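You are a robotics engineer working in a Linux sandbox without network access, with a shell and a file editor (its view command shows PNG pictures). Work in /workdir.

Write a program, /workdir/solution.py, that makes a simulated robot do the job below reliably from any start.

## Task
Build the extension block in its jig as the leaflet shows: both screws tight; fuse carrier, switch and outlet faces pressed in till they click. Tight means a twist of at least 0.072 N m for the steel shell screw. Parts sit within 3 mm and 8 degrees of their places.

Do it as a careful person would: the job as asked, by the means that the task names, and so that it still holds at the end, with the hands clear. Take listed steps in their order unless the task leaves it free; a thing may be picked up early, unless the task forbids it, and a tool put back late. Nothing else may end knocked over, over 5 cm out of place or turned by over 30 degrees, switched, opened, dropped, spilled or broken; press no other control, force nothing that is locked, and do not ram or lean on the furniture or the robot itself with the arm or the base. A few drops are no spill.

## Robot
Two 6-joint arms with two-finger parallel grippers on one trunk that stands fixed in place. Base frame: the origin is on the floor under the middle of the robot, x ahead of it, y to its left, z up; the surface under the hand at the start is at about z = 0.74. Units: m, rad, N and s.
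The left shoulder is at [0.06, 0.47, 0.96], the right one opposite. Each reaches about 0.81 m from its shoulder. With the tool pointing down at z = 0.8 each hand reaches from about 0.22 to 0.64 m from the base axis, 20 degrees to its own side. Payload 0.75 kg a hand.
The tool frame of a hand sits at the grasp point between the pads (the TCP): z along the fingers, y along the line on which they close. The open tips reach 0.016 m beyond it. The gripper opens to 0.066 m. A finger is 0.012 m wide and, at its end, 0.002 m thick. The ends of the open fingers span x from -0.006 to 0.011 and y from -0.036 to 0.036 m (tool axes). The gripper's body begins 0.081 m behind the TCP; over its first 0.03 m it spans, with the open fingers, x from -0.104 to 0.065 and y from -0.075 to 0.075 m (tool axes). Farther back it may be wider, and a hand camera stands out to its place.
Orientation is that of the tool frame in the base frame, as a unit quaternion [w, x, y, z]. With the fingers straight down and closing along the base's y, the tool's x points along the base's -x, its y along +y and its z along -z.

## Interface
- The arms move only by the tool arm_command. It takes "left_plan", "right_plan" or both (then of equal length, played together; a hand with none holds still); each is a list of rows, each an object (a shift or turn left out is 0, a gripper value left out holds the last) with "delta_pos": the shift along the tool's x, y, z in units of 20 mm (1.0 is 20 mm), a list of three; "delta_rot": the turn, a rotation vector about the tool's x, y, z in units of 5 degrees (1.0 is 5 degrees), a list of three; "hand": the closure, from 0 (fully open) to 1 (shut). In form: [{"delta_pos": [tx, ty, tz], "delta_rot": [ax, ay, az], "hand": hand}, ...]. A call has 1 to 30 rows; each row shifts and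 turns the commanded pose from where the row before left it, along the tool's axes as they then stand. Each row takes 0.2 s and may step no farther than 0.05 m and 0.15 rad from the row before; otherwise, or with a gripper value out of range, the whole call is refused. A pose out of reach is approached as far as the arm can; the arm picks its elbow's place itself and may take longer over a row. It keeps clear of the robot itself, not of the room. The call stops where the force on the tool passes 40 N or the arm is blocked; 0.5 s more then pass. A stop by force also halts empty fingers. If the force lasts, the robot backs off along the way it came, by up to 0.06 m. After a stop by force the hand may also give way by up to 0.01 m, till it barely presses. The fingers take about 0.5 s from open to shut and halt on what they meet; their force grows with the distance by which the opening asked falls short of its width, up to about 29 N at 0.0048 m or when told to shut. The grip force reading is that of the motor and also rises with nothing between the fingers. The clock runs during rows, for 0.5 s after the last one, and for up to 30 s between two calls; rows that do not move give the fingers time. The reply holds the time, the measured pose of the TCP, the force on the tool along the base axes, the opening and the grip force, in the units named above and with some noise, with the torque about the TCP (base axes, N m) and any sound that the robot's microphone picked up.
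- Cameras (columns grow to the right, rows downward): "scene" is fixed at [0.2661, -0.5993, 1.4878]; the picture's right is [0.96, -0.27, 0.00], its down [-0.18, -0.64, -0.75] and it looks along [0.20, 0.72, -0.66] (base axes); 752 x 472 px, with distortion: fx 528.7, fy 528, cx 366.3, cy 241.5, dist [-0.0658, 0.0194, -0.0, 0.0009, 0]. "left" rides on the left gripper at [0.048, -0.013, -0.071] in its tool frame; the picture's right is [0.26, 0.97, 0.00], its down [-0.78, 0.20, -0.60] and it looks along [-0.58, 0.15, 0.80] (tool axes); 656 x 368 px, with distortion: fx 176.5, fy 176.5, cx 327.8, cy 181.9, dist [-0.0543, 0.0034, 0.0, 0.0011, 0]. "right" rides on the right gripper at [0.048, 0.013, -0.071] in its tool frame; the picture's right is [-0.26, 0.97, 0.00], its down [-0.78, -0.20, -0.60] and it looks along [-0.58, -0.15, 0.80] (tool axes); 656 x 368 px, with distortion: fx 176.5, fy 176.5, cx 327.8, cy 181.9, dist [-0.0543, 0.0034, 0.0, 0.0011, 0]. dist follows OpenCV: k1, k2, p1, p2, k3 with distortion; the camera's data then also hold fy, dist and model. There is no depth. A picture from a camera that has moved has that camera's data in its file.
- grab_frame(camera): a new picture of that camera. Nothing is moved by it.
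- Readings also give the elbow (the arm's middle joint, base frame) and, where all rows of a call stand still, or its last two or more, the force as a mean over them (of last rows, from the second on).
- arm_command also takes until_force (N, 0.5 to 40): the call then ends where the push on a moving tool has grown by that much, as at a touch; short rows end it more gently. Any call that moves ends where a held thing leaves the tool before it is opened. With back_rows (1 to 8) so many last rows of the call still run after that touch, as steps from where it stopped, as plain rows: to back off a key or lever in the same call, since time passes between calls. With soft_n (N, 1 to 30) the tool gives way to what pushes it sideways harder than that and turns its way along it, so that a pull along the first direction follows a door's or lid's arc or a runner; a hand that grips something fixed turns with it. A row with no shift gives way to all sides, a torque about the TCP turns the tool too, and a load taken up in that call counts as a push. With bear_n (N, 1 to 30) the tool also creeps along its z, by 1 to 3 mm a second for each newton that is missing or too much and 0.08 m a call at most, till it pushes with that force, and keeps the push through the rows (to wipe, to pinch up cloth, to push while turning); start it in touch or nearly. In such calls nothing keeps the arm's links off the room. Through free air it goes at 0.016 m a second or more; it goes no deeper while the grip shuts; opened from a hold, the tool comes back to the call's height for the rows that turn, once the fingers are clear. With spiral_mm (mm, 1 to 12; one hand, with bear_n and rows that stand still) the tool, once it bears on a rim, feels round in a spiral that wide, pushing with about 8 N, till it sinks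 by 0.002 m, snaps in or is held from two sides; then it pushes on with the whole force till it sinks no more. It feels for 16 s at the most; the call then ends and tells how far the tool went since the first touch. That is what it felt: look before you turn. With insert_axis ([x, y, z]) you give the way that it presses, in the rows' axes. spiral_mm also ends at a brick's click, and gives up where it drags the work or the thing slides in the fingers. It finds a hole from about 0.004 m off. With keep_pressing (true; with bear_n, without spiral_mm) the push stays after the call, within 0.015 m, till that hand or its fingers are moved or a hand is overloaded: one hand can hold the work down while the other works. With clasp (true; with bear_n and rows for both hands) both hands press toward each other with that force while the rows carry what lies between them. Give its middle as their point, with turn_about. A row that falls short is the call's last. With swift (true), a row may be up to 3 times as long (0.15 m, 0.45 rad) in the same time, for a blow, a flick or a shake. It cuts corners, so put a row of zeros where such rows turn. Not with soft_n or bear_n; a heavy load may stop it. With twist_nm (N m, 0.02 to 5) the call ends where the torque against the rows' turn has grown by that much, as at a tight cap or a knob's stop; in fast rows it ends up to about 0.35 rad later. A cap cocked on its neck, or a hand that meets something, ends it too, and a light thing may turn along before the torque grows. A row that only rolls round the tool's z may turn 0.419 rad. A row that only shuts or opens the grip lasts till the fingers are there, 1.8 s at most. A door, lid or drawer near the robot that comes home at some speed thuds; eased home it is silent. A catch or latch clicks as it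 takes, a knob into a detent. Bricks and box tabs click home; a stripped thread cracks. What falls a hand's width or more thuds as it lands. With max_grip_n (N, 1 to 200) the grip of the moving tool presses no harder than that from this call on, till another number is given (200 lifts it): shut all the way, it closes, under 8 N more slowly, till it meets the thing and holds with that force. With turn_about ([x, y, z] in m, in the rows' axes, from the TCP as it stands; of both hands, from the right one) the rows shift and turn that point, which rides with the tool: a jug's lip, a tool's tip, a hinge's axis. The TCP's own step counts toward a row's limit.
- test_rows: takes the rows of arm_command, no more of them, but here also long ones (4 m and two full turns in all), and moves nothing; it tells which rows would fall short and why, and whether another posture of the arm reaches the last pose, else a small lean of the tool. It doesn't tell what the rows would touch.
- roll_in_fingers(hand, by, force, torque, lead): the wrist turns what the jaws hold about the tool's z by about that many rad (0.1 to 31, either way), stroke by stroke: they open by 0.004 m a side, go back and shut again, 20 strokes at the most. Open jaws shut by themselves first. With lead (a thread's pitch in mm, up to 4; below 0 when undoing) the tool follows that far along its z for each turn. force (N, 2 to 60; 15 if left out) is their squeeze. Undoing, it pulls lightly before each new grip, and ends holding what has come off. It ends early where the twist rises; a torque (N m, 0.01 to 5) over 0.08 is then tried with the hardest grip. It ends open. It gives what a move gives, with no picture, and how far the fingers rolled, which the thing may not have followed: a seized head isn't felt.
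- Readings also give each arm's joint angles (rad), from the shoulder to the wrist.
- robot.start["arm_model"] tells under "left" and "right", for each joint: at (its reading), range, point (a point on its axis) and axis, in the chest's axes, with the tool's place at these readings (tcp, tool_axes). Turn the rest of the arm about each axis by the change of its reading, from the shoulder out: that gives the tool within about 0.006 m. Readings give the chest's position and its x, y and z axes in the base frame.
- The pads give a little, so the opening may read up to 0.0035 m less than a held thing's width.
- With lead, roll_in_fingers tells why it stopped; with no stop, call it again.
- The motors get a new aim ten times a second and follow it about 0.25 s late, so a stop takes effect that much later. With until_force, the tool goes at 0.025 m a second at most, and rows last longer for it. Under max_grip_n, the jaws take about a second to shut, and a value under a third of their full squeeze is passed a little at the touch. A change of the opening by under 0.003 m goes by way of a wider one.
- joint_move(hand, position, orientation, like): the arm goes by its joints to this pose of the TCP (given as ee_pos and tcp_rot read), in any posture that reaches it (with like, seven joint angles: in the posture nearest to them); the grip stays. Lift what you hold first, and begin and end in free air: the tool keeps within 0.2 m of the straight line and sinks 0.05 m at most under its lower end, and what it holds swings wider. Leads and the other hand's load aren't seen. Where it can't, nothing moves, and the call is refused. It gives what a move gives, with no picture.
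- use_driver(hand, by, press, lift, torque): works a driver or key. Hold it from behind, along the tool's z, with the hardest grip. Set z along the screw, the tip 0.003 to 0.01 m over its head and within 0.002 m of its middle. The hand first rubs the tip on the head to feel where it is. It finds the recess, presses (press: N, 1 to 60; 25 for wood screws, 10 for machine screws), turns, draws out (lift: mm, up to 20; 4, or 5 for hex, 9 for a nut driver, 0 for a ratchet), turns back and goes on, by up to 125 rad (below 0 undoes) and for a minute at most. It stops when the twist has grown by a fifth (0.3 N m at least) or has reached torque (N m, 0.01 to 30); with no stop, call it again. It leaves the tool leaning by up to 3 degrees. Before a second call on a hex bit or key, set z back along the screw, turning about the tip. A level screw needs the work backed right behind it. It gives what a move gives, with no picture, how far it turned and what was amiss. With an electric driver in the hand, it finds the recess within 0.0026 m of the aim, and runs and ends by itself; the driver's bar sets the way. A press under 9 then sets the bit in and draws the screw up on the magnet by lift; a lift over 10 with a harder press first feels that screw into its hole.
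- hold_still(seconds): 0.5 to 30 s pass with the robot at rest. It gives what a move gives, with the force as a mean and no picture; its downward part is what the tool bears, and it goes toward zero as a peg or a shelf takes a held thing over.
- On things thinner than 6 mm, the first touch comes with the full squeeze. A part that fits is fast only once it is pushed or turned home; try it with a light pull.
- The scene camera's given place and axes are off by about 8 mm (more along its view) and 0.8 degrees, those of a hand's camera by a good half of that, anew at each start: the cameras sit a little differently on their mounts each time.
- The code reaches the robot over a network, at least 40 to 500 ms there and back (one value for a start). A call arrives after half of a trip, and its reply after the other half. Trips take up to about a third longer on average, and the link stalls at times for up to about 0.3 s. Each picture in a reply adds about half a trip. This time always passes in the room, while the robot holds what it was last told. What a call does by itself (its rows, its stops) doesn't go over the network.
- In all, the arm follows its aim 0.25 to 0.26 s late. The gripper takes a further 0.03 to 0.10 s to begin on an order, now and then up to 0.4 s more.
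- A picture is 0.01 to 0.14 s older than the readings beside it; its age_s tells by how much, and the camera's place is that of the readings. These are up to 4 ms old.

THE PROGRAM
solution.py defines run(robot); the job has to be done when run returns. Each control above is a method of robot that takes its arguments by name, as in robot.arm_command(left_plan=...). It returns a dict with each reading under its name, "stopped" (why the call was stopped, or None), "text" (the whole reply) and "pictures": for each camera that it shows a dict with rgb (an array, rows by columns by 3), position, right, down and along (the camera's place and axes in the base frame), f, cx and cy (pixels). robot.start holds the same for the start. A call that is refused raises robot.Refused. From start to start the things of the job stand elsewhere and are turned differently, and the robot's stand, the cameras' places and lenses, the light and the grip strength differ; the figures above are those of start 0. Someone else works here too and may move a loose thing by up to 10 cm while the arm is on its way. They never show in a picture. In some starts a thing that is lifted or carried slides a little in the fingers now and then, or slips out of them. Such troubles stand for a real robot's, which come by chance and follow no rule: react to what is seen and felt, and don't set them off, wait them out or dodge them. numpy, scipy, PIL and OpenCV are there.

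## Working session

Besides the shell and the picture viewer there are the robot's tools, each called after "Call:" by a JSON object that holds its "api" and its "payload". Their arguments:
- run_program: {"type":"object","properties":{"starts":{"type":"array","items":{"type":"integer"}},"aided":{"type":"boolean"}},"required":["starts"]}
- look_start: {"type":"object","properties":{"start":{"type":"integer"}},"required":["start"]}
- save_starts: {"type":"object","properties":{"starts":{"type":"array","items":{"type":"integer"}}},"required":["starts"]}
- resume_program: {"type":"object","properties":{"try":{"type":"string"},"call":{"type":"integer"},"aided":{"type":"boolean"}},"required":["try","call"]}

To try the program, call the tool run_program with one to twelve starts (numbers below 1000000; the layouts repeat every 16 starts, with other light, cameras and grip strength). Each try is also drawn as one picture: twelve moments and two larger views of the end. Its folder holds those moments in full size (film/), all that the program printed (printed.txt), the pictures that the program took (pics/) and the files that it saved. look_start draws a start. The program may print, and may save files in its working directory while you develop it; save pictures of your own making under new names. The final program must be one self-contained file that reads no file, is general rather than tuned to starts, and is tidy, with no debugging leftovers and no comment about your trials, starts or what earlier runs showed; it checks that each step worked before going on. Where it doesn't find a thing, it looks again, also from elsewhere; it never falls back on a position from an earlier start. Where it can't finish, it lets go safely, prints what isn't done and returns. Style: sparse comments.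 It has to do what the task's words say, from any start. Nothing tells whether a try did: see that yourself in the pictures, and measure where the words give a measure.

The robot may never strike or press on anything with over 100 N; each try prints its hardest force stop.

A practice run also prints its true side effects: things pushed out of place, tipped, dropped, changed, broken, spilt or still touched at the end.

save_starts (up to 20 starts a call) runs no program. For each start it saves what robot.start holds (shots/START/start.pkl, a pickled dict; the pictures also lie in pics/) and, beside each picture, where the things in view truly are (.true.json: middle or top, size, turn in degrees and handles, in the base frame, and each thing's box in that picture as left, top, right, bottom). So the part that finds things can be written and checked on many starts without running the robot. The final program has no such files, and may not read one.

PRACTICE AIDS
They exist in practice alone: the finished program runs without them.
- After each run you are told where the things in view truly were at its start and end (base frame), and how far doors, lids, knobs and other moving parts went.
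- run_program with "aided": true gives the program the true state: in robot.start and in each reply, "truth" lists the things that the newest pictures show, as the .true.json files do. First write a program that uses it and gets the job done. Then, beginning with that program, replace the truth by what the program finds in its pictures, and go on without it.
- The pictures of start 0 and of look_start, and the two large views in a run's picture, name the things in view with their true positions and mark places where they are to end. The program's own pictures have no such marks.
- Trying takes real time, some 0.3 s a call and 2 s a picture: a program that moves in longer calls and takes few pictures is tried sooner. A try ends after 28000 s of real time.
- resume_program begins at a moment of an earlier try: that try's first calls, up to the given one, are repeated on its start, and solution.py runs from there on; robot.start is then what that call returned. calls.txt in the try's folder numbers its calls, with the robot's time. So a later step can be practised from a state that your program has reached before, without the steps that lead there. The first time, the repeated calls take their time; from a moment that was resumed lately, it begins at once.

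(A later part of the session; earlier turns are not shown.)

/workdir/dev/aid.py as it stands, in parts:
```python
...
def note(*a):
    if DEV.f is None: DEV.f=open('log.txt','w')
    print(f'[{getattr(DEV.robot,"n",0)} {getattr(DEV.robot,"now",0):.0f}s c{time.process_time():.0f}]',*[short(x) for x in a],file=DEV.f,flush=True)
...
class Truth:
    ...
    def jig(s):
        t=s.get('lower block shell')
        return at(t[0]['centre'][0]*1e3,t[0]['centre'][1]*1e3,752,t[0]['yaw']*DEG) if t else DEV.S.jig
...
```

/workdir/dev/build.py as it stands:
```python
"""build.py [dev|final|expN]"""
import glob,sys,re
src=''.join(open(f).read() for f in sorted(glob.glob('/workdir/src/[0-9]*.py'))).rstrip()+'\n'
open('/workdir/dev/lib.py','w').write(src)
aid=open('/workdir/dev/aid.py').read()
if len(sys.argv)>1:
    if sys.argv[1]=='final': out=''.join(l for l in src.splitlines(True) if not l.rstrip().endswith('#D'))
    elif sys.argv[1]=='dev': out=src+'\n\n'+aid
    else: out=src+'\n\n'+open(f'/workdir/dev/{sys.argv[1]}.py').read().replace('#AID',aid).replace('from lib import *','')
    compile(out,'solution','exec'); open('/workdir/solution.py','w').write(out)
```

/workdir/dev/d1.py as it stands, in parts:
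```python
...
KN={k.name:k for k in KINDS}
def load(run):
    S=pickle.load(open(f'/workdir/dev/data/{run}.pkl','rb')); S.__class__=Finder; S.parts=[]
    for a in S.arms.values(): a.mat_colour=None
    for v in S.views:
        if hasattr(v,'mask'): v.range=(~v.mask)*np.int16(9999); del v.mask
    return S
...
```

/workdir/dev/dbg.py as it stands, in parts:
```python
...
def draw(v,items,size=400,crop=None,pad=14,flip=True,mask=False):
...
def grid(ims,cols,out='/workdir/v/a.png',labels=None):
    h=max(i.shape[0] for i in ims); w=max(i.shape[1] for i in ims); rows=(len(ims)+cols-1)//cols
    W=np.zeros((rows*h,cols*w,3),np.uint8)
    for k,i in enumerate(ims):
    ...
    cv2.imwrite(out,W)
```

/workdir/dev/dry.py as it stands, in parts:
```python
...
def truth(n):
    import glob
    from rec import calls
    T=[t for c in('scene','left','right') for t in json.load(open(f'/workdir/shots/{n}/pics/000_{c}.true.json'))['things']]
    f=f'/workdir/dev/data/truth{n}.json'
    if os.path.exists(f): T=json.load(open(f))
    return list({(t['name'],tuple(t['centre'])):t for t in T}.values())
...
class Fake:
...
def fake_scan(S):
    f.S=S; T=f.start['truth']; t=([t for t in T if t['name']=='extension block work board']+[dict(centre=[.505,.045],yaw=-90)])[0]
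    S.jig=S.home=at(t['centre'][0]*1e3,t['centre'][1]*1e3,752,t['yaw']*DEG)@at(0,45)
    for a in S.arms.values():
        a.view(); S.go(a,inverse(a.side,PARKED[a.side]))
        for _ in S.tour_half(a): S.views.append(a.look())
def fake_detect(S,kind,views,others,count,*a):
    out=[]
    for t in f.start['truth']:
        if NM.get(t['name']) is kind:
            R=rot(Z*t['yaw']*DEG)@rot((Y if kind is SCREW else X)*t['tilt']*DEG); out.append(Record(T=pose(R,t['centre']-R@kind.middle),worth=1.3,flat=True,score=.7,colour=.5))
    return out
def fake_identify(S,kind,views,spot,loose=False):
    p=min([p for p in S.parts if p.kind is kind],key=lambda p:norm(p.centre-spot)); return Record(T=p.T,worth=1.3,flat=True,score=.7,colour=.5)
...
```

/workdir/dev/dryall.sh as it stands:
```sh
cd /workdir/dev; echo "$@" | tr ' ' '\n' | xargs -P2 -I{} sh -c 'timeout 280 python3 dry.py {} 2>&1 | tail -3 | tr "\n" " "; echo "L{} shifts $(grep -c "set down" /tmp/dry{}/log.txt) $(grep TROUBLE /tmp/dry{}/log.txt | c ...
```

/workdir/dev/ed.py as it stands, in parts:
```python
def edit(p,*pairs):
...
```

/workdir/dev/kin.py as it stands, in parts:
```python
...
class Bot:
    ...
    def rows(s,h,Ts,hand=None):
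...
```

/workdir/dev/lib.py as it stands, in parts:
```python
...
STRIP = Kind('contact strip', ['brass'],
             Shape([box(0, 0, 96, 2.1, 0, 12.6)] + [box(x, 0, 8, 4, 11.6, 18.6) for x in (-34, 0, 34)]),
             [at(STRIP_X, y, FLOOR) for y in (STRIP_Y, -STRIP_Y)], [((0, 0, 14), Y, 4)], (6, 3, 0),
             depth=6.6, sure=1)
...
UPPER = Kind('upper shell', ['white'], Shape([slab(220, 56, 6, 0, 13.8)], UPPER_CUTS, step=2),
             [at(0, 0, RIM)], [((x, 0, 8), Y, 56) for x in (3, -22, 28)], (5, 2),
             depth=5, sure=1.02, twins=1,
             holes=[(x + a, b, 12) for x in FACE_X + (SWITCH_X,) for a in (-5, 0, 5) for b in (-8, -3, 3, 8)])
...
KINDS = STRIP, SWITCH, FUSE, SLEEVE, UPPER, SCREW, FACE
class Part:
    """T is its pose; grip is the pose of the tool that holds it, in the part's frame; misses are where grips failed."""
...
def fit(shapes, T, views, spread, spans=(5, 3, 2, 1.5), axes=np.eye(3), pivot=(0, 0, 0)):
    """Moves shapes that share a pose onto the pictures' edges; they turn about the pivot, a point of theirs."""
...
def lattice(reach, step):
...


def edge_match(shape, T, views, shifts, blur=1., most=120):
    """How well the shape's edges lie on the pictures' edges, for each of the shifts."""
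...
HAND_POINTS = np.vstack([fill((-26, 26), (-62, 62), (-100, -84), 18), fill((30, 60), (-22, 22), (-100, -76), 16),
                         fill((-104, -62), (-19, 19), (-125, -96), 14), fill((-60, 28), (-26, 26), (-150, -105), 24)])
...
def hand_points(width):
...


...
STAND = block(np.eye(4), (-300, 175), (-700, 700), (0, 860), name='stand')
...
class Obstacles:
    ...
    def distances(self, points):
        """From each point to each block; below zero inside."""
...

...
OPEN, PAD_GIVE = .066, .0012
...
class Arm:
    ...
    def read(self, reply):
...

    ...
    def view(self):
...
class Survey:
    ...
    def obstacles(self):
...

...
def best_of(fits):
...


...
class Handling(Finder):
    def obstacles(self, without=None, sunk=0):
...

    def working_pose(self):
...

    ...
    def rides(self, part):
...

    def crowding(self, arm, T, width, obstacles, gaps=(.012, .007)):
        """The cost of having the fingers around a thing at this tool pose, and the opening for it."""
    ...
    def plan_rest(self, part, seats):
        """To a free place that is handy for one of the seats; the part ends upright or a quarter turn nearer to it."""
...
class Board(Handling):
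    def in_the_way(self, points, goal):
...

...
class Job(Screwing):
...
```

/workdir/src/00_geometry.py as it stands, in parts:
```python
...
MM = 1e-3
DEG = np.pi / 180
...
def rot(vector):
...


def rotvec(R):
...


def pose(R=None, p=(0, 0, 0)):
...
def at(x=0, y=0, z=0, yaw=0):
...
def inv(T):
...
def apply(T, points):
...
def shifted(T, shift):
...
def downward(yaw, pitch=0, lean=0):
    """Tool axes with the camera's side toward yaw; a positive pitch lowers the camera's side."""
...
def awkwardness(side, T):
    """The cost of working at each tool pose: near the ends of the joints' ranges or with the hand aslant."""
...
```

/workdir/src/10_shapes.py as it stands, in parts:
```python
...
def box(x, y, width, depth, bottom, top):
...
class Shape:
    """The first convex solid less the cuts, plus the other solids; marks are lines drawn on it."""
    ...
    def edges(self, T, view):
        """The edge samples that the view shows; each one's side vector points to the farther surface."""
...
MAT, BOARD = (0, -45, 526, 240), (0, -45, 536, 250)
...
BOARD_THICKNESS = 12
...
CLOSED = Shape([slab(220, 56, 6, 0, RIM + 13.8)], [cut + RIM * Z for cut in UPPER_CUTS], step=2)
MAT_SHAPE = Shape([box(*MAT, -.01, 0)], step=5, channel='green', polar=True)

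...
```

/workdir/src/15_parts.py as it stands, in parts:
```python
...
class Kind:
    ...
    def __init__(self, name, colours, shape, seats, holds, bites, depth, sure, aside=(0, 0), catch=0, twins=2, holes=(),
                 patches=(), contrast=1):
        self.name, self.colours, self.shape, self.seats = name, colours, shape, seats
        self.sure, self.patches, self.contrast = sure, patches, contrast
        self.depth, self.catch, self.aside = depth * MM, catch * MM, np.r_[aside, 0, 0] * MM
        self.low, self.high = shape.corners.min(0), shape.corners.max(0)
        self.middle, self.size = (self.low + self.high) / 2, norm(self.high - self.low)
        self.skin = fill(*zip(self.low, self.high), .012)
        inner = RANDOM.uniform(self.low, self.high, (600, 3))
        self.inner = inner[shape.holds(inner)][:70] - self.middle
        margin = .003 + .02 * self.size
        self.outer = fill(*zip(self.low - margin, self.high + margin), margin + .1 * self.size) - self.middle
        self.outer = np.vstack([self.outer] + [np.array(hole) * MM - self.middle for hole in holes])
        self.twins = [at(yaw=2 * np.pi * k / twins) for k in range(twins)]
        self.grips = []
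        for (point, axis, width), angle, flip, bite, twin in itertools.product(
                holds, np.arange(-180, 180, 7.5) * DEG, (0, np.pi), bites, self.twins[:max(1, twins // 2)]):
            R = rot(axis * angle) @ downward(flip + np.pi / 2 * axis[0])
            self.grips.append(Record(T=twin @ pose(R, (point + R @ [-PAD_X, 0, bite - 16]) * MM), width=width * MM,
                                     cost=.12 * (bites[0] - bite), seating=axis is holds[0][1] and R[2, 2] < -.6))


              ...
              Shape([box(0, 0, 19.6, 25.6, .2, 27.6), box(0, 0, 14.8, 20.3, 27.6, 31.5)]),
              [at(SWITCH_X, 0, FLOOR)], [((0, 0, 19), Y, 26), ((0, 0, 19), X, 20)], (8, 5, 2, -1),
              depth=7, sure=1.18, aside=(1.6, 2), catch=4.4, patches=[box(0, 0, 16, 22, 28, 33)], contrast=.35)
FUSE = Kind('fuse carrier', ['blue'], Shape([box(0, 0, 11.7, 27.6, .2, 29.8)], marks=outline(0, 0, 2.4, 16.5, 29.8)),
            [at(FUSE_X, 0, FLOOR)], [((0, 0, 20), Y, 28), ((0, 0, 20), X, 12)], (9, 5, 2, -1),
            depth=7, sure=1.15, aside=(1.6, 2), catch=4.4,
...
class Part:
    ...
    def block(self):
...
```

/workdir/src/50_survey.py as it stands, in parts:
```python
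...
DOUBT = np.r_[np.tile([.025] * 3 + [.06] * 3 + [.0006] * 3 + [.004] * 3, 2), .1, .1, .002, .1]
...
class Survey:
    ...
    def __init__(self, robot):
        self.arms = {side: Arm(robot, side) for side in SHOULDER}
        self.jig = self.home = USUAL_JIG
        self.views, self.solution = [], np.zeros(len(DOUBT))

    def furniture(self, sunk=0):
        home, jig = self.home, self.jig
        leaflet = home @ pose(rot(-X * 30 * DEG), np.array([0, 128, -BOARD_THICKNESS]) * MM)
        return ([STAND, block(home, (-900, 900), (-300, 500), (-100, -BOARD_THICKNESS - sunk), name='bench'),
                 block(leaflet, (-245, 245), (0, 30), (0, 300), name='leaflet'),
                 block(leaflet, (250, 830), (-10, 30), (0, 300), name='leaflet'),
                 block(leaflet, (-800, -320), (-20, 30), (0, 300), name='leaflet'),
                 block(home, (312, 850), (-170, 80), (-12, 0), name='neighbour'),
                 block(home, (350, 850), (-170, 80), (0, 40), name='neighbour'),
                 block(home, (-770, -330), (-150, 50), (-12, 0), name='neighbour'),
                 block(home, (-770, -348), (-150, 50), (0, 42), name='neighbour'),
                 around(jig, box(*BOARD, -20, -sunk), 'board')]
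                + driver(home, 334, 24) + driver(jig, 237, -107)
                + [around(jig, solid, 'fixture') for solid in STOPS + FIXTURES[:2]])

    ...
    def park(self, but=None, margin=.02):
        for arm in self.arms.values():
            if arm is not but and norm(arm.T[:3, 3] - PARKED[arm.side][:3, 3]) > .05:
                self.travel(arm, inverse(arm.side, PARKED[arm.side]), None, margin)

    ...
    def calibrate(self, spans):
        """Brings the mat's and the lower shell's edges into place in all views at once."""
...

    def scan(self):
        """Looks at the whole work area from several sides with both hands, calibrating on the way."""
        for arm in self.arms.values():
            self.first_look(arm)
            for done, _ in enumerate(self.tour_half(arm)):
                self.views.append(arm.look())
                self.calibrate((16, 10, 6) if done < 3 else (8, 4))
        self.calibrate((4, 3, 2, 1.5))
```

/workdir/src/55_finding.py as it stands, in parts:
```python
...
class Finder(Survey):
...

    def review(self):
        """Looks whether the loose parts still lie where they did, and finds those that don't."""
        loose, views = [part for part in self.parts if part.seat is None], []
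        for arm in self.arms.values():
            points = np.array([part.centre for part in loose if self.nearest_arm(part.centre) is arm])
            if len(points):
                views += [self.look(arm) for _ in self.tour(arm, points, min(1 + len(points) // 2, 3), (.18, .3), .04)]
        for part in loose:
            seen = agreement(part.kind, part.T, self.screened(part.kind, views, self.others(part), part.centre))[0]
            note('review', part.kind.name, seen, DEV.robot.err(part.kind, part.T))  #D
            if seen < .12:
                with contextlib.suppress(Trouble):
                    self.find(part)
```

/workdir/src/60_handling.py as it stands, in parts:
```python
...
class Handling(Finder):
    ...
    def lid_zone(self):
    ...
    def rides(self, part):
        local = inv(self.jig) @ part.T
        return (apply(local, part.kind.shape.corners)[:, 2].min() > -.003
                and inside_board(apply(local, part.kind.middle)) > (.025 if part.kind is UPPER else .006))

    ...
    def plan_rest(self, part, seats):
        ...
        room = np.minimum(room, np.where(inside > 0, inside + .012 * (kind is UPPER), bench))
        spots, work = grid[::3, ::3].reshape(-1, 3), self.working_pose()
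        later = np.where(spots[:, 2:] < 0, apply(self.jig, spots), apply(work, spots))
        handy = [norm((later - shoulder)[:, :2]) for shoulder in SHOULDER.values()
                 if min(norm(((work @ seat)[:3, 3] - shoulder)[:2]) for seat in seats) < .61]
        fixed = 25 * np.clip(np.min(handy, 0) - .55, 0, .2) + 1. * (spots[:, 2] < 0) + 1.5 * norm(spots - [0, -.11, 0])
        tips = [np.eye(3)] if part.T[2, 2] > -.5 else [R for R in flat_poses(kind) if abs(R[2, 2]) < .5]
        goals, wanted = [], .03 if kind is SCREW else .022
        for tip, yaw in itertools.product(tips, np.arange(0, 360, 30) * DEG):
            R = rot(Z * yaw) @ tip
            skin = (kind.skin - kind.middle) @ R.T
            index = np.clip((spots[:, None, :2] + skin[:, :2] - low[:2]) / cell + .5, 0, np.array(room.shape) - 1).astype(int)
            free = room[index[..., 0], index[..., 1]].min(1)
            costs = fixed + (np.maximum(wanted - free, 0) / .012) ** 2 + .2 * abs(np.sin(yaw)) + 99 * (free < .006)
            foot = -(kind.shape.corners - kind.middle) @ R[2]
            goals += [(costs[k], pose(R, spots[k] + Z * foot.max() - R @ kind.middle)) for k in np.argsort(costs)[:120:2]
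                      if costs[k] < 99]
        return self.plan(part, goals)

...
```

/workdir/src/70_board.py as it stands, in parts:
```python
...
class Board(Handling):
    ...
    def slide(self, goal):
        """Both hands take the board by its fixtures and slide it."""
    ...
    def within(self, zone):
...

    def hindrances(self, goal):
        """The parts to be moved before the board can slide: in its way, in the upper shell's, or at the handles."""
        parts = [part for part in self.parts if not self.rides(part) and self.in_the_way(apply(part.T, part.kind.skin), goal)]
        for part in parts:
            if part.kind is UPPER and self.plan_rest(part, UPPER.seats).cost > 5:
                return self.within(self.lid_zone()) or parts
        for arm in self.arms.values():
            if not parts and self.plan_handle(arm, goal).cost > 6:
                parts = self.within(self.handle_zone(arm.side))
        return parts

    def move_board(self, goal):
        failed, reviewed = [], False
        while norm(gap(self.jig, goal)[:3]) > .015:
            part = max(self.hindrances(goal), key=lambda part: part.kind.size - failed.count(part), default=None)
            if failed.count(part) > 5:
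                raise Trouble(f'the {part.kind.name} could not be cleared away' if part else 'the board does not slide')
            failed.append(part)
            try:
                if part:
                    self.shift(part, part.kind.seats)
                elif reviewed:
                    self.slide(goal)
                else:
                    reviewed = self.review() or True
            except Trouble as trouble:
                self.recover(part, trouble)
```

```bash
cd /workdir/dev; cat > mkposes.py <<'E'
from d1 import *
R={0:'008_start0',1:'008_start1',2:'008_start2',3:'009_start3',4:'010_start4',5:'011_start5',6:'011_start6',7:'007_start7',8:'011_start8',9:'008_start9',10:'008_start10',11:'008_start11',12:'011_start12',13:'011_start13',14:'010_start14',15:'011_start15'}
P={}
for n,r in R.items():
    S=load(r); P[n]=[(nm,inv(S.jig)@T) for nm,T in S.true]
    print(n,len(P[n]),[(nm[-6:],(apply(T,KN[nm].middle)*1e3).round().astype(int).tolist(),T[:3,2].round(2).tolist(),T[2,:2].round(1).tolist()) for nm,T in P[n] if T[2,2]<.7])
pickle.dump(P,open('data/poses.pkl','wb'))
E
python3 mkposes.py; python3 - <<'E'
s=open('dry.py').read()
a=s.index('def fake_detect'); b=s.index('def fake_identify')
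s=s[:a]+'''POSES=pickle.load(open('/workdir/dev/data/poses.pkl','rb'))
def fake_detect(S,kind,views,others,count,*a):
    return [Record(T=S.jig@T,worth=1.3,flat=True,score=.7,colour=.5) for n,T in POSES[int(sys.argv[1])] if n==kind.name]
'''+s[b:]
open('dry.py','w').write(s)
E
cat > g4.py <<'E'
from dry import *
import dry,collections
def setup(n):
    sys.argv[1:]=[str(n)]; f=dry.f=Fake(n); S=Job(f); f.S=S; T=f.start['truth']; t=[t for t in T if t['name']=='extension block work board'][0]
    S.jig=S.home=at(t['centre'][0]*1e3,t['centre'][1]*1e3,752,t['yaw']*DEG)@at(0,45); K={k.name:k for k in KINDS}
    S.parts=[Part(K[m],S.jig@T) for m,T in POSES[n]]; return S
def why(S,p):
    ob=S.obstacles(p,3); rows=[]
    for arm in S.arms.values():
        tools=p.T@np.array([g.T for g in p.kind.grips])
        for c,g,T in zip(awkwardness(arm.side,tools),p.kind.grips,tools):
            if c<np.inf:
                P=apply(T,hand_points(min(g.width+.007,OPEN))); d=ob.distances(P); k=np.unravel_index(d.argmin(),d.shape)
                rows.append((round(float(d.min()*1e3),1),arm.side[0],round(float(c),1),round(np.arccos(-T[2,2])/DEG),ob.blocks[k[1]].name,'body' if k[0]>=len(P)-len(HAND_POINTS) else 'fing',round(float(S.crowding(arm,T,g.width,ob)[0]),1)))
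    return len(rows),sorted(rows,reverse=True)[:3]
if __name__=='__main__':
    for n in [int(a) for a in sys.argv[1:]]:
        S=setup(n); W=S.working_pose()
        for p in S.parts:
            c=S.plan_rest(p,p.kind.seats).cost if p.kind is not STRIP and p.kind is not UPPER else 0
            if c>4: print(n,p.kind.name,(apply(inv(S.jig),p.centre)*1e3).round().astype(int).tolist(),round(c,1),'rides' if S.rides(p) else 'blocks' if S.in_the_way(apply(p.T,p.kind.skin),W) else 'stays',*why(S,p),flush=True)
E
python3 g4.py 0 1 2 3 4 5 6 7 > o1.txt & python3 g4.py 8 9 10 11 12 13 14 15 > o2.txt; wait; cat o1.txt o2.txt
```

```text
0 11 [('switch', [287, 35, -2], [1.0, -0.01, -0.04], [-1.0, 0.1])]
1 11 []
2 11 []
3 11 [('arrier', [61, -185, -6], [-0.02, -1.0, 0.04], [-1.0, 0.0]), ('switch', [289, 67, -3], [0.9, 0.44, 0.02], [-1.0, 0.0])]
4 11 []
5 11 []
6 11 [('switch', [264, -210, 0], [0.31, -0.95, -0.01], [0.1, 1.0])]
7 11 []
8 11 [('switch', [165, -201, -2], [0.19, -0.98, 0.02], [-1.0, 0.0])]
9 11 [('screw', [272, 25, -9], [0.41, 0.87, 0.28], [-1.0, -0.0])]
10 11 []
11 11 [('sleeve', [264, 102, -3], [0.31, 0.95, 0.03], [0.0, -1.0])]
12 11 [('switch', [286, -9, -3], [0.99, -0.15, -0.03], [-1.0, 0.0])]
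13 11 [('arrier', [229, -186, -6], [-0.07, 1.0, 0.01], [-1.0, -0.0])]
14 11 []
15 11 []
0 switch [287, 35, -2] inf blocks 84 [(-0.8, 'r', 0.3, 13, 'driver', 'body', inf), (-1.2, 'r', 0.0, 4, 'driver', 'body', inf), (-1.4, 'r', 0.3, 13, 'driver', 'body', inf)]
3 cord sleeve [137, 75, 10] inf blocks 12 [(14.1, 'r', 0.5, 30, 'board', 'fing', inf), (13.5, 'r', 2.2, 38, 'board', 'fing', inf), (13.4, 'r', 1.6, 38, 'board', 'fing', inf)]
3 switch [289, 67, -3] inf blocks 0 []
3 screw [246, -70, 10] 6.0 rides 276 [(1.9, 'r', 1.2, 45, 'neighbour', 'body', 4.4), (1.8, 'r', 0.6, 23, 'driver', 'body', 4.4), (1.7, 'r', 0.9, 30, 'driver', 'body', inf)]
4 outlet face [-255, 133, -6] inf stays 12 [(-3.0, 'l', 1.4, 38, 'leaflet', 'fing', inf), (-3.1, 'l', 1.4, 38, 'leaflet', 'fing', inf), (-3.5, 'l', 0.5, 30, 'leaflet', 'fing', inf)]
5 outlet face [-268, 166, -6] inf stays 18 [(-17.2, 'l', 0.8, 38, 'leaflet', 'fing', inf), (-18.0, 'l', 0.8, 38, 'leaflet', 'fing', inf), (-18.1, 'l', 1.0, 30, 'leaflet', 'fing', inf)]
6 switch [264, -210, 0] 5.3 blocks 72 [(15.2, 'r', 0.2, 3, 'bench', 'fing', 0.0), (14.6, 'r', 0.5, 8, 'bench', 'fing', 0.0), (14.5, 'r', 0.6, 9, 'bench', 'fing', 0.0)]
7 cord sleeve [73, 66, 10] inf rides 12 [(15.4, 'r', 0.9, 30, 'board', 'fing', inf), (13.9, 'r', 1.3, 38, 'shell', 'fing', inf), (13.7, 'r', 1.0, 30, 'board', 'fing', inf)]
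8 switch [165, -201, -2] 4.4 blocks 112 [(13.2, 'r', 0.0, 2, 'bench', 'fing', 0.0), (13.2, 'r', 0.0, 2, 'bench', 'fing', 0.0), (12.7, 'r', 0.0, 7, 'bench', 'fing', 0.0)]
8 outlet face [-258, 140, -6] inf stays 40 [(-8.2, 'l', 0.8, 30, 'leaflet', 'fing', inf), (-8.6, 'l', 0.7, 30, 'leaflet', 'fing', inf), (-9.4, 'l', 0.8, 38, 'leaflet', 'fing', inf)]
9 screw [272, 25, -9] inf blocks 64 [(-3.6, 'r', 0.0, 8, 'board', 'fing', inf), (-3.6, 'r', 0.0, 8, 'board', 'fing', inf), (-3.6, 'r', 0.0, 1, 'board', 'fing', inf)]
10 fuse carrier [239, 114, 3] inf stays 40 [(-1.7, 'r', 0.8, 30, 'leaflet', 'fing', inf), (-2.7, 'r', 0.9, 30, 'leaflet', 'fing', inf), (-3.2, 'r', 0.9, 30, 'leaflet', 'fing', inf)]
11 cord sleeve [264, 102, -3] inf blocks 40 [(9.4, 'r', 0.8, 25, 'part', 'fing', 0.0), (7.9, 'r', 0.8, 25, 'leaflet', 'fing', 0.0), (6.2, 'r', 0.7, 25, 'part', 'fing', 0.0)]
12 cord sleeve [144, 71, 10] 4.2 rides 40 [(15.5, 'r', 0.5, 30, 'board', 'fing', inf), (15.4, 'r', 0.6, 30, 'board', 'fing', inf), (14.8, 'r', 0.8, 38, 'board', 'fing', inf)]
12 switch [286, -9, -3] inf blocks 88 [(9.3, 'r', 0.5, 21, 'board', 'fing', inf), (8.0, 'r', 0.5, 21, 'board', 'fing', inf), (5.6, 'r', 0.4, 21, 'bench', 'fing', inf)]
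12 screw [270, 54, -2] inf blocks 130 [(4.2, 'r', 2.3, 52, 'board', 'fing', inf), (4.1, 'r', 2.3, 60, 'board', 'fing', inf), (3.1, 'r', 2.3, 60, 'board', 'fing', inf)]
13 fuse carrier [229, -186, -6] inf blocks 116 [(6.5, 'r', 1.7, 38, 'bench', 'fing', 0.0), (6.4, 'r', 1.5, 30, 'board', 'fing', 0.0), (6.3, 'r', 1.7, 38, 'bench', 'fing', 0.0)]
13 screw [293, 57, -2] inf stays 160 [(1.6, 'r', 0.1, 15, 'driver', 'body', inf), (1.0, 'r', 0.1, 15, 'part', 'fing', inf), (0.6, 'r', 0.3, 23, 'part', 'fing', inf)]
```

```bash
cd /workdir/dev; cat > e8.py <<'E'
from d1 import *
import json
R={0:'008_start0',1:'008_start1',2:'008_start2',3:'009_start3',4:'010_start4',5:'011_start5',6:'011_start6',7:'007_start7',8:'011_start8',9:'008_start9',10:'008_start10',11:'008_start11',12:'011_start12',13:'011_start13',14:'010_start14',15:'011_start15'}
SH=Shape([box(0,1.5,420,3,0,297)@rot(X*30*DEG)],step=8); ims=[]
for n in map(int,sys.argv[1:]):
    S=load(R[n]); T=json.load(open(f'data/truth{n}.json')); t=[t for t in T if t['name']=='extension block leaflet'][0]; b=[t for t in T if t['name']=='extension block work board'][0]; J=at(b['centre'][0]*1e3,b['centre'][1]*1e3,752,b['yaw']*DEG)@at(0,45)
    c=apply(inv(J),t['centre'])*1e3; t0=time.process_time()
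    shifts=lattice((180,48,0),4)@S.jig[:3,:3].T; fits=[]
    for yaw in(-4,0,4):
        U=S.jig@at(0,140,-12,yaw*DEG); m=edge_match(SH,U,S.views,shifts,2.,60); fits.append(fit([SH],shifted(U,shifts[m.argmax()]),S.views,(4,4,2,2,.3,3),(6,4,3)))
    f=best_of([Record(worth=f.score,T=f.T) for f in fits]); L=inv(S.jig)@f.T
    print(n,c.round(),t['yaw'],t['tilt'],t['size'],'fit',round(f.worth,2),(L[:3,3]*1e3).round(),(rotvec(L)/DEG).round(1),round(time.process_time()-t0,1))
    v=max(S.views,key=lambda v:len(SH.edges(f.T,v).points)); ims.append(draw(v,[(SH,f.T)],500,[0,0,656,368],flip=False))
grid(ims,2)
E
python3 e8.py 4 5 8 10 13 15
```

```text
4 [ 26. 211. 121.] -87.0 0 [0.42, 0.193, 0.265] fit 0.72 [ 32. 115.  -7.] [-0.8 -0.   3.3] 1.7
5 [121. 200. 121.] -91.0 0 [0.42, 0.193, 0.265] fit 0.68 [119. 104.  -7.] [ 0.2 -0.1 -1.3] 1.9
8 [ 19. 248. 121.] -86.0 0 [0.42, 0.193, 0.265] fit 0.71 [ 25. 151.  -6.] [-0.3  0.1  3.8] 2.0
10 [ -4. 228. 121.] -92.0 0 [0.42, 0.193, 0.265] fit 0.72 [ -7. 132.  -6.] [-0.4 -0.1 -1.9] 2.1
13 [-72. 200. 121.] -91.0 0 [0.42, 0.193, 0.265] fit 0.63 [-73. 103.  -5.] [-0.1 -0.2 -0.8] 1.5
15 [109. 211. 121.] -95.0 0 [0.42, 0.193, 0.265] fit 0.71 [101. 115.  -6.] [-0.1  0.1 -4.7] 1.4
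```

View /workdir/v/a.png

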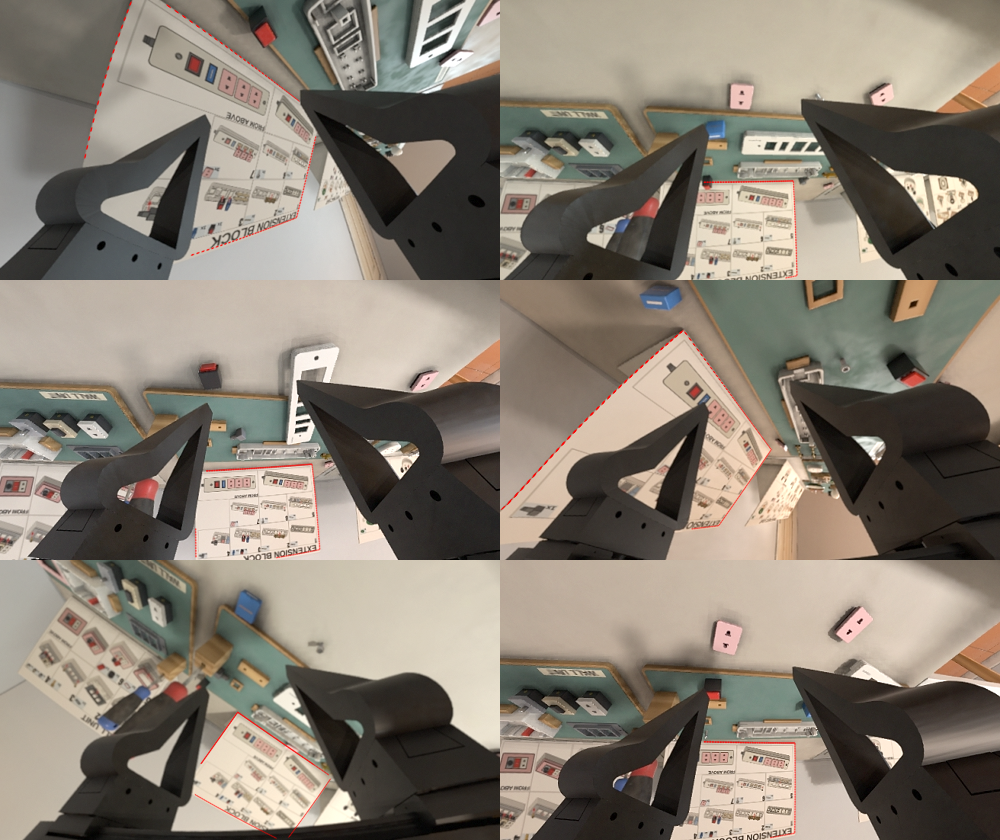

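```bash
cd /workdir/dev; python3 - <<'E'
from ed import edit
edit('10_shapes.py',("MAT_SHAPE = ","LEAN = rot(-X * 30 * DEG)\nLEAFLET = Shape([box(0, 1.5, 420, 3, 0, 297) @ LEAN.T], step=8)\nMAT_SHAPE = "))
edit('50_survey.py',
("""        self.views, self.solution = [], np.zeros(len(DOUBT))
""","""        self.views, self.solution = [], np.zeros(len(DOUBT))
        self.leaflet, self.leaflet_doubt = at(20, 110, -6), 110
"""),
(("        home, jig = self.home, self.jig\n","                 block(home, (312"),"""        home, jig, half = self.home, self.jig, 212 + self.leaflet_doubt
        return ([STAND, block(home, (-900, 900), (-300, 500), (-100, -BOARD_THICKNESS - sunk), name='bench'),
                 block(home @ self.leaflet, (-half, half), (0, 195), (-6, 0), name='leaflet'),
                 block(home @ self.leaflet @ pose(LEAN), (-half, half), (0, 30), (0, 300), name='leaflet'),
                 block(home @ pose(LEAN, (0, .105, -.006)), (360, 800), (0, 30), (0, 300), name='leaflet'),
                 block(home @ pose(LEAN, (0, .1, -.006)), (-770, -330), (0, 30), (0, 300), name='leaflet'),
"""),
("""    def scan(self):""","""    def find_leaflet(self):
        shifts, fits = lattice((180, 48, 0), 4) @ self.home[:3, :3].T, []
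        for yaw in -4, 0, 4:
            T = self.home @ at(0, 140, -6, yaw * DEG)
            T = shifted(T, shifts[edge_match(LEAFLET, T, self.views, shifts, 2., 60).argmax()])
            fits.append(fit([LEAFLET], T, self.views, (4, 4, 1, .5, .3, 3), (6, 4, 3)))
        found = max(fits, key=lambda found: found.score)
        note('leaflet', found.score, ((inv(self.home) @ found.T)[:3, 3] * 1e3).round())  #D
        if found.score > .4:
            self.leaflet, self.leaflet_doubt = inv(self.home) @ found.T, 0

    def scan(self):"""),
("""        self.calibrate((4, 3, 2, 1.5))
""","""        self.calibrate((4, 3, 2, 1.5))
        self.find_leaflet()
"""))
edit('15_parts.py',
("R = rot(axis * angle) @ downward(flip + np.pi / 2 * axis[0])","R = rot(axis * angle) @ rot(np.cross(Y, axis) * np.pi / 2) @ downward(flip)"),
("((0, 0, 19), X, 20)]","((0, 0, 19), X, 20), ((0, 0, 16), Z, 31)]"),
("((0, 0, 20), X, 12)]","((0, 0, 20), X, 12), ((0, 0, 15), Z, 30)]"))
edit('60_handling.py',
("""        \"\"\"To a free place that is handy for one of the seats; the part ends upright or a quarter turn nearer to it.\"\"\"""",
"""        \"\"\"To a free place that is handy for one of the seats; if it can, the part ends upright or a quarter turn nearer.\"\"\""""),
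("""        for tip, yaw in itertools.product(tips, np.arange(0, 360, 30) * DEG):
""","""        tips = [(0, R) for R in tips] + [(4, part.T[:3, :3])] * int(part.T[2, 2] < .5 and part.grip is None)
        for (extra, tip), yaw in itertools.product(tips, np.arange(0, 360, 30) * DEG):
"""),
("costs = fixed + (np","costs = extra + fixed + (np"),
("(.025 if part.kind is UPPER else .006)","(.025 if part.kind is UPPER else 0)"))
edit('70_board.py',
(("    def hindrances","        for arm in self.arms.values():\n            if not parts"),'''    def touched(self, goal):
        return [part for part in self.parts if not self.rides(part) and self.in_the_way(apply(part.T, part.kind.skin), goal)]

    def hindrances(self, goal):
        """The parts to be moved first: those ahead of the board, on the upper shell's resting place or at the handles.

        A part that the board would only brush is moved where that is easy.
        """
        way = np.sign((inv(self.jig) @ goal)[1, 3])
        parts = [part for part in self.touched(goal)
                 if (apply(inv(self.jig), part.centre)[1] / MM - BOARD[1]) * way > BOARD[3] / 2 - 26
                 or self.plan_rest(part, part.kind.seats).cost < 4]
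        for part in parts:
            if part.kind is UPPER and self.plan_rest(part, UPPER.seats).cost > 5:
                return self.within(self.lid_zone()) or parts
'''),
("""                elif reviewed:
                    self.slide(goal)
""","""                elif reviewed:
                    brushed = self.touched(goal)
                    self.slide(goal)
                    self.review(brushed)
"""),
("reviewed = self.review() or True","reviewed = True\n                    self.review(self.parts)"))
edit('55_finding.py',("def review(self):","def review(self, parts):"),("[part for part in self.parts if part.seat is None], []\n        for arm","[part for part in parts if part.seat is None], []\n        for arm"))
edit('80_assembly.py',("self.review()","self.review(self.parts)"))
s=open('dry.py').read()
s=s.replace("""    for a in S.arms.values():
        a.view()""","""    l=[t for t in T if t['name']=='extension block leaflet'][0]; S.leaflet=inv(S.jig)@at(l['centre'][0]*1e3,l['centre'][1]*1e3,746,l['yaw']*DEG)@at(0,-96.5); S.leaflet_doubt=0
    for a in S.arms.values():
        a.view()""")
open('dry.py','w').write(s)
s=open('g4.py').read()
s=s.replace("; K={","; l=[t for t in T if t['name']=='extension block leaflet'][0]; S.leaflet=inv(S.jig)@at(l['centre'][0]*1e3,l['centre'][1]*1e3,746,l['yaw']*DEG)@at(0,-96.5); S.leaflet_doubt=0; K={")
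open('g4.py','w').write(s)
s=open('d1.py').read()
s=s.replace("S.parts=[]\n","S.parts=[]; S.leaflet=at(20,110,-6); S.leaflet_doubt=110\n",1)
open('d1.py','w').write(s)
E
python3 build.py dev; sh dryall.sh 0 3 4 5 8 9 10 11 12 13 6 7 | sed 's/Not done.*fit outlet face//'
```

```text
Stopped: the switch could not be put in.  The board may not be back in its place: the switch could not be cleared away. 3 cpu 37 time 473 calls 278 pics 55 L3 shifts 3  14 TROUBLE no way to grip the switch  costs fuse carrier:3.79 
Stopped: the switch could not be put in.  The board may not be back in its place: the switch could not be cleared away. 0 cpu 47 time 529 calls 293 pics 59 L0 shifts 4  14 TROUBLE no way to grip the switch  costs 
Stopped: the outlet face could not be put in.  5 cpu 30 time 1241 calls 715 pics 78 L5 shifts 5  8 TROUBLE no way to grip the outlet face  costs 
4 cpu 43 time 1190 calls 683 pics 73 L4 shifts 2  costs 
9 cpu 36 time 1258 calls 724 pics 81 L9 shifts 4  costs screw:3.37 screw:4.68 screw:4.58 
8 cpu 39 time 1276 calls 723 pics 79 L8 shifts 4  costs switch:3.02 screw:3.37 
11 cpu 51 time 1389 calls 808 pics 89 L11 shifts 8  1 TROUBLE no way to grip the cord sleeve  costs upper shell:3.03 cord sleeve:6.24 cord sleeve:4.28 cord sleeve:4.27 cord sleeve:3.56 
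Stopped: the fuse carrier could not be put in.  10 cpu 52 time 755 calls 450 pics 80 L10 shifts 7  8 TROUBLE no way to grip the fuse carrier  costs outlet face:3.45 
13 cpu 54 time 1340 calls 771 pics 87 L13 shifts 6  costs fuse carrier:5.9 fuse carrier:3.74 
Stopped: the switch could not be put in.  12 cpu 84 time 1260 calls 873 pics 125 L12 shifts 30  8 TROUBLE no way to grip the switch  costs switch:5.76 switch:4.62 switch:4.58 switch:4.62 switch:4.58 switch:4.62 switch:4.58 switch:4.62 switch:4.58 switch:4.62 switch:4.58 switch:4.62 switch:4.58 switch:4.62 switch:4.58 switch:4.62 switch:4.58 switch:4.62 switch:4.58 switch:4.62 switch:4.58 switch:4.62 switch:4.58 switch:4.62 
6 cpu 41 time 1413 calls 816 pics 91 L6 shifts 8  costs switch:4.61 
7 cpu 31 time 1267 calls 730 pics 80 L7 shifts 4  costs 
```

```bash
cd /workdir; wc -l src/*.py; ls dev runs | head -120
```

```text
   146 src/00_geometry.py
   156 src/10_shapes.py
    95 src/15_parts.py
   207 src/20_vision.py
    74 src/30_room.py
   262 src/40_arm.py
   211 src/50_survey.py
   382 src/55_finding.py
   261 src/60_handling.py
   132 src/70_board.py
   207 src/80_assembly.py
   127 src/85_screws.py
    52 src/90_job.py
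  2312 total
dev:
C25.pkl
S7_0.pkl
S7_11.pkl
S7_2.pkl
S7_3.pkl
S7_7.pkl
S7_9.pkl
S8_0.pkl
S8_11.pkl
S8_2.pkl
S8_3.pkl
S8_9.pkl
V1.pkl
V_005_start13.pkl
V_005_start14.pkl
V_005_start2.pkl
V_006_start9.pkl
__pycache__
a1.py
a2.py
a3.py
a4.py
a5.py
a6.py
a7.py
a8.py
a9.py
aid.py
aimlog.py
ba.py
build.py
c1.py
c2.py
c3.py
cam.py
cl.py
crop.py
cs.py
d1.py
d2.py
d4.py
d5.py
d6.py
d7.py
d8.py
data
dbg.py
dry.py
dryall.sh
e1.py
e2.py
e3.py
e4.py
e5.py
e6.py
e7.py
e8.py
ed.py
exp1.py
exp10.py
exp2.py
exp3.py
exp4.py
exp5.py
exp6.py
exp7.py
exp8.py
exp9.py
f1.py
f2.py
f3.py
f4.py
fitlib.py
g1.py
g2.py
g3.py
g4.py
h1.py
h2.py
h3.py
h4.py
h5.py
h6.py
h7.py
h8.py
j1.py
j2.py
k1.py
k2.py
k3.py
k4.py
k5.py
k6.py
k7.py
kin.py
lay.py
lib.py
m1.py
m2.py
m3.py
m4.py
m5.py
m6.py
mkclose.py
mkdata.py
mkposes.py
models.py
mont.py
o1.txt
o2.txt
qlog.py
rec.py
s1.py
show.py
t1.py
t2.py
t3.py
t4.out
t4.py
```

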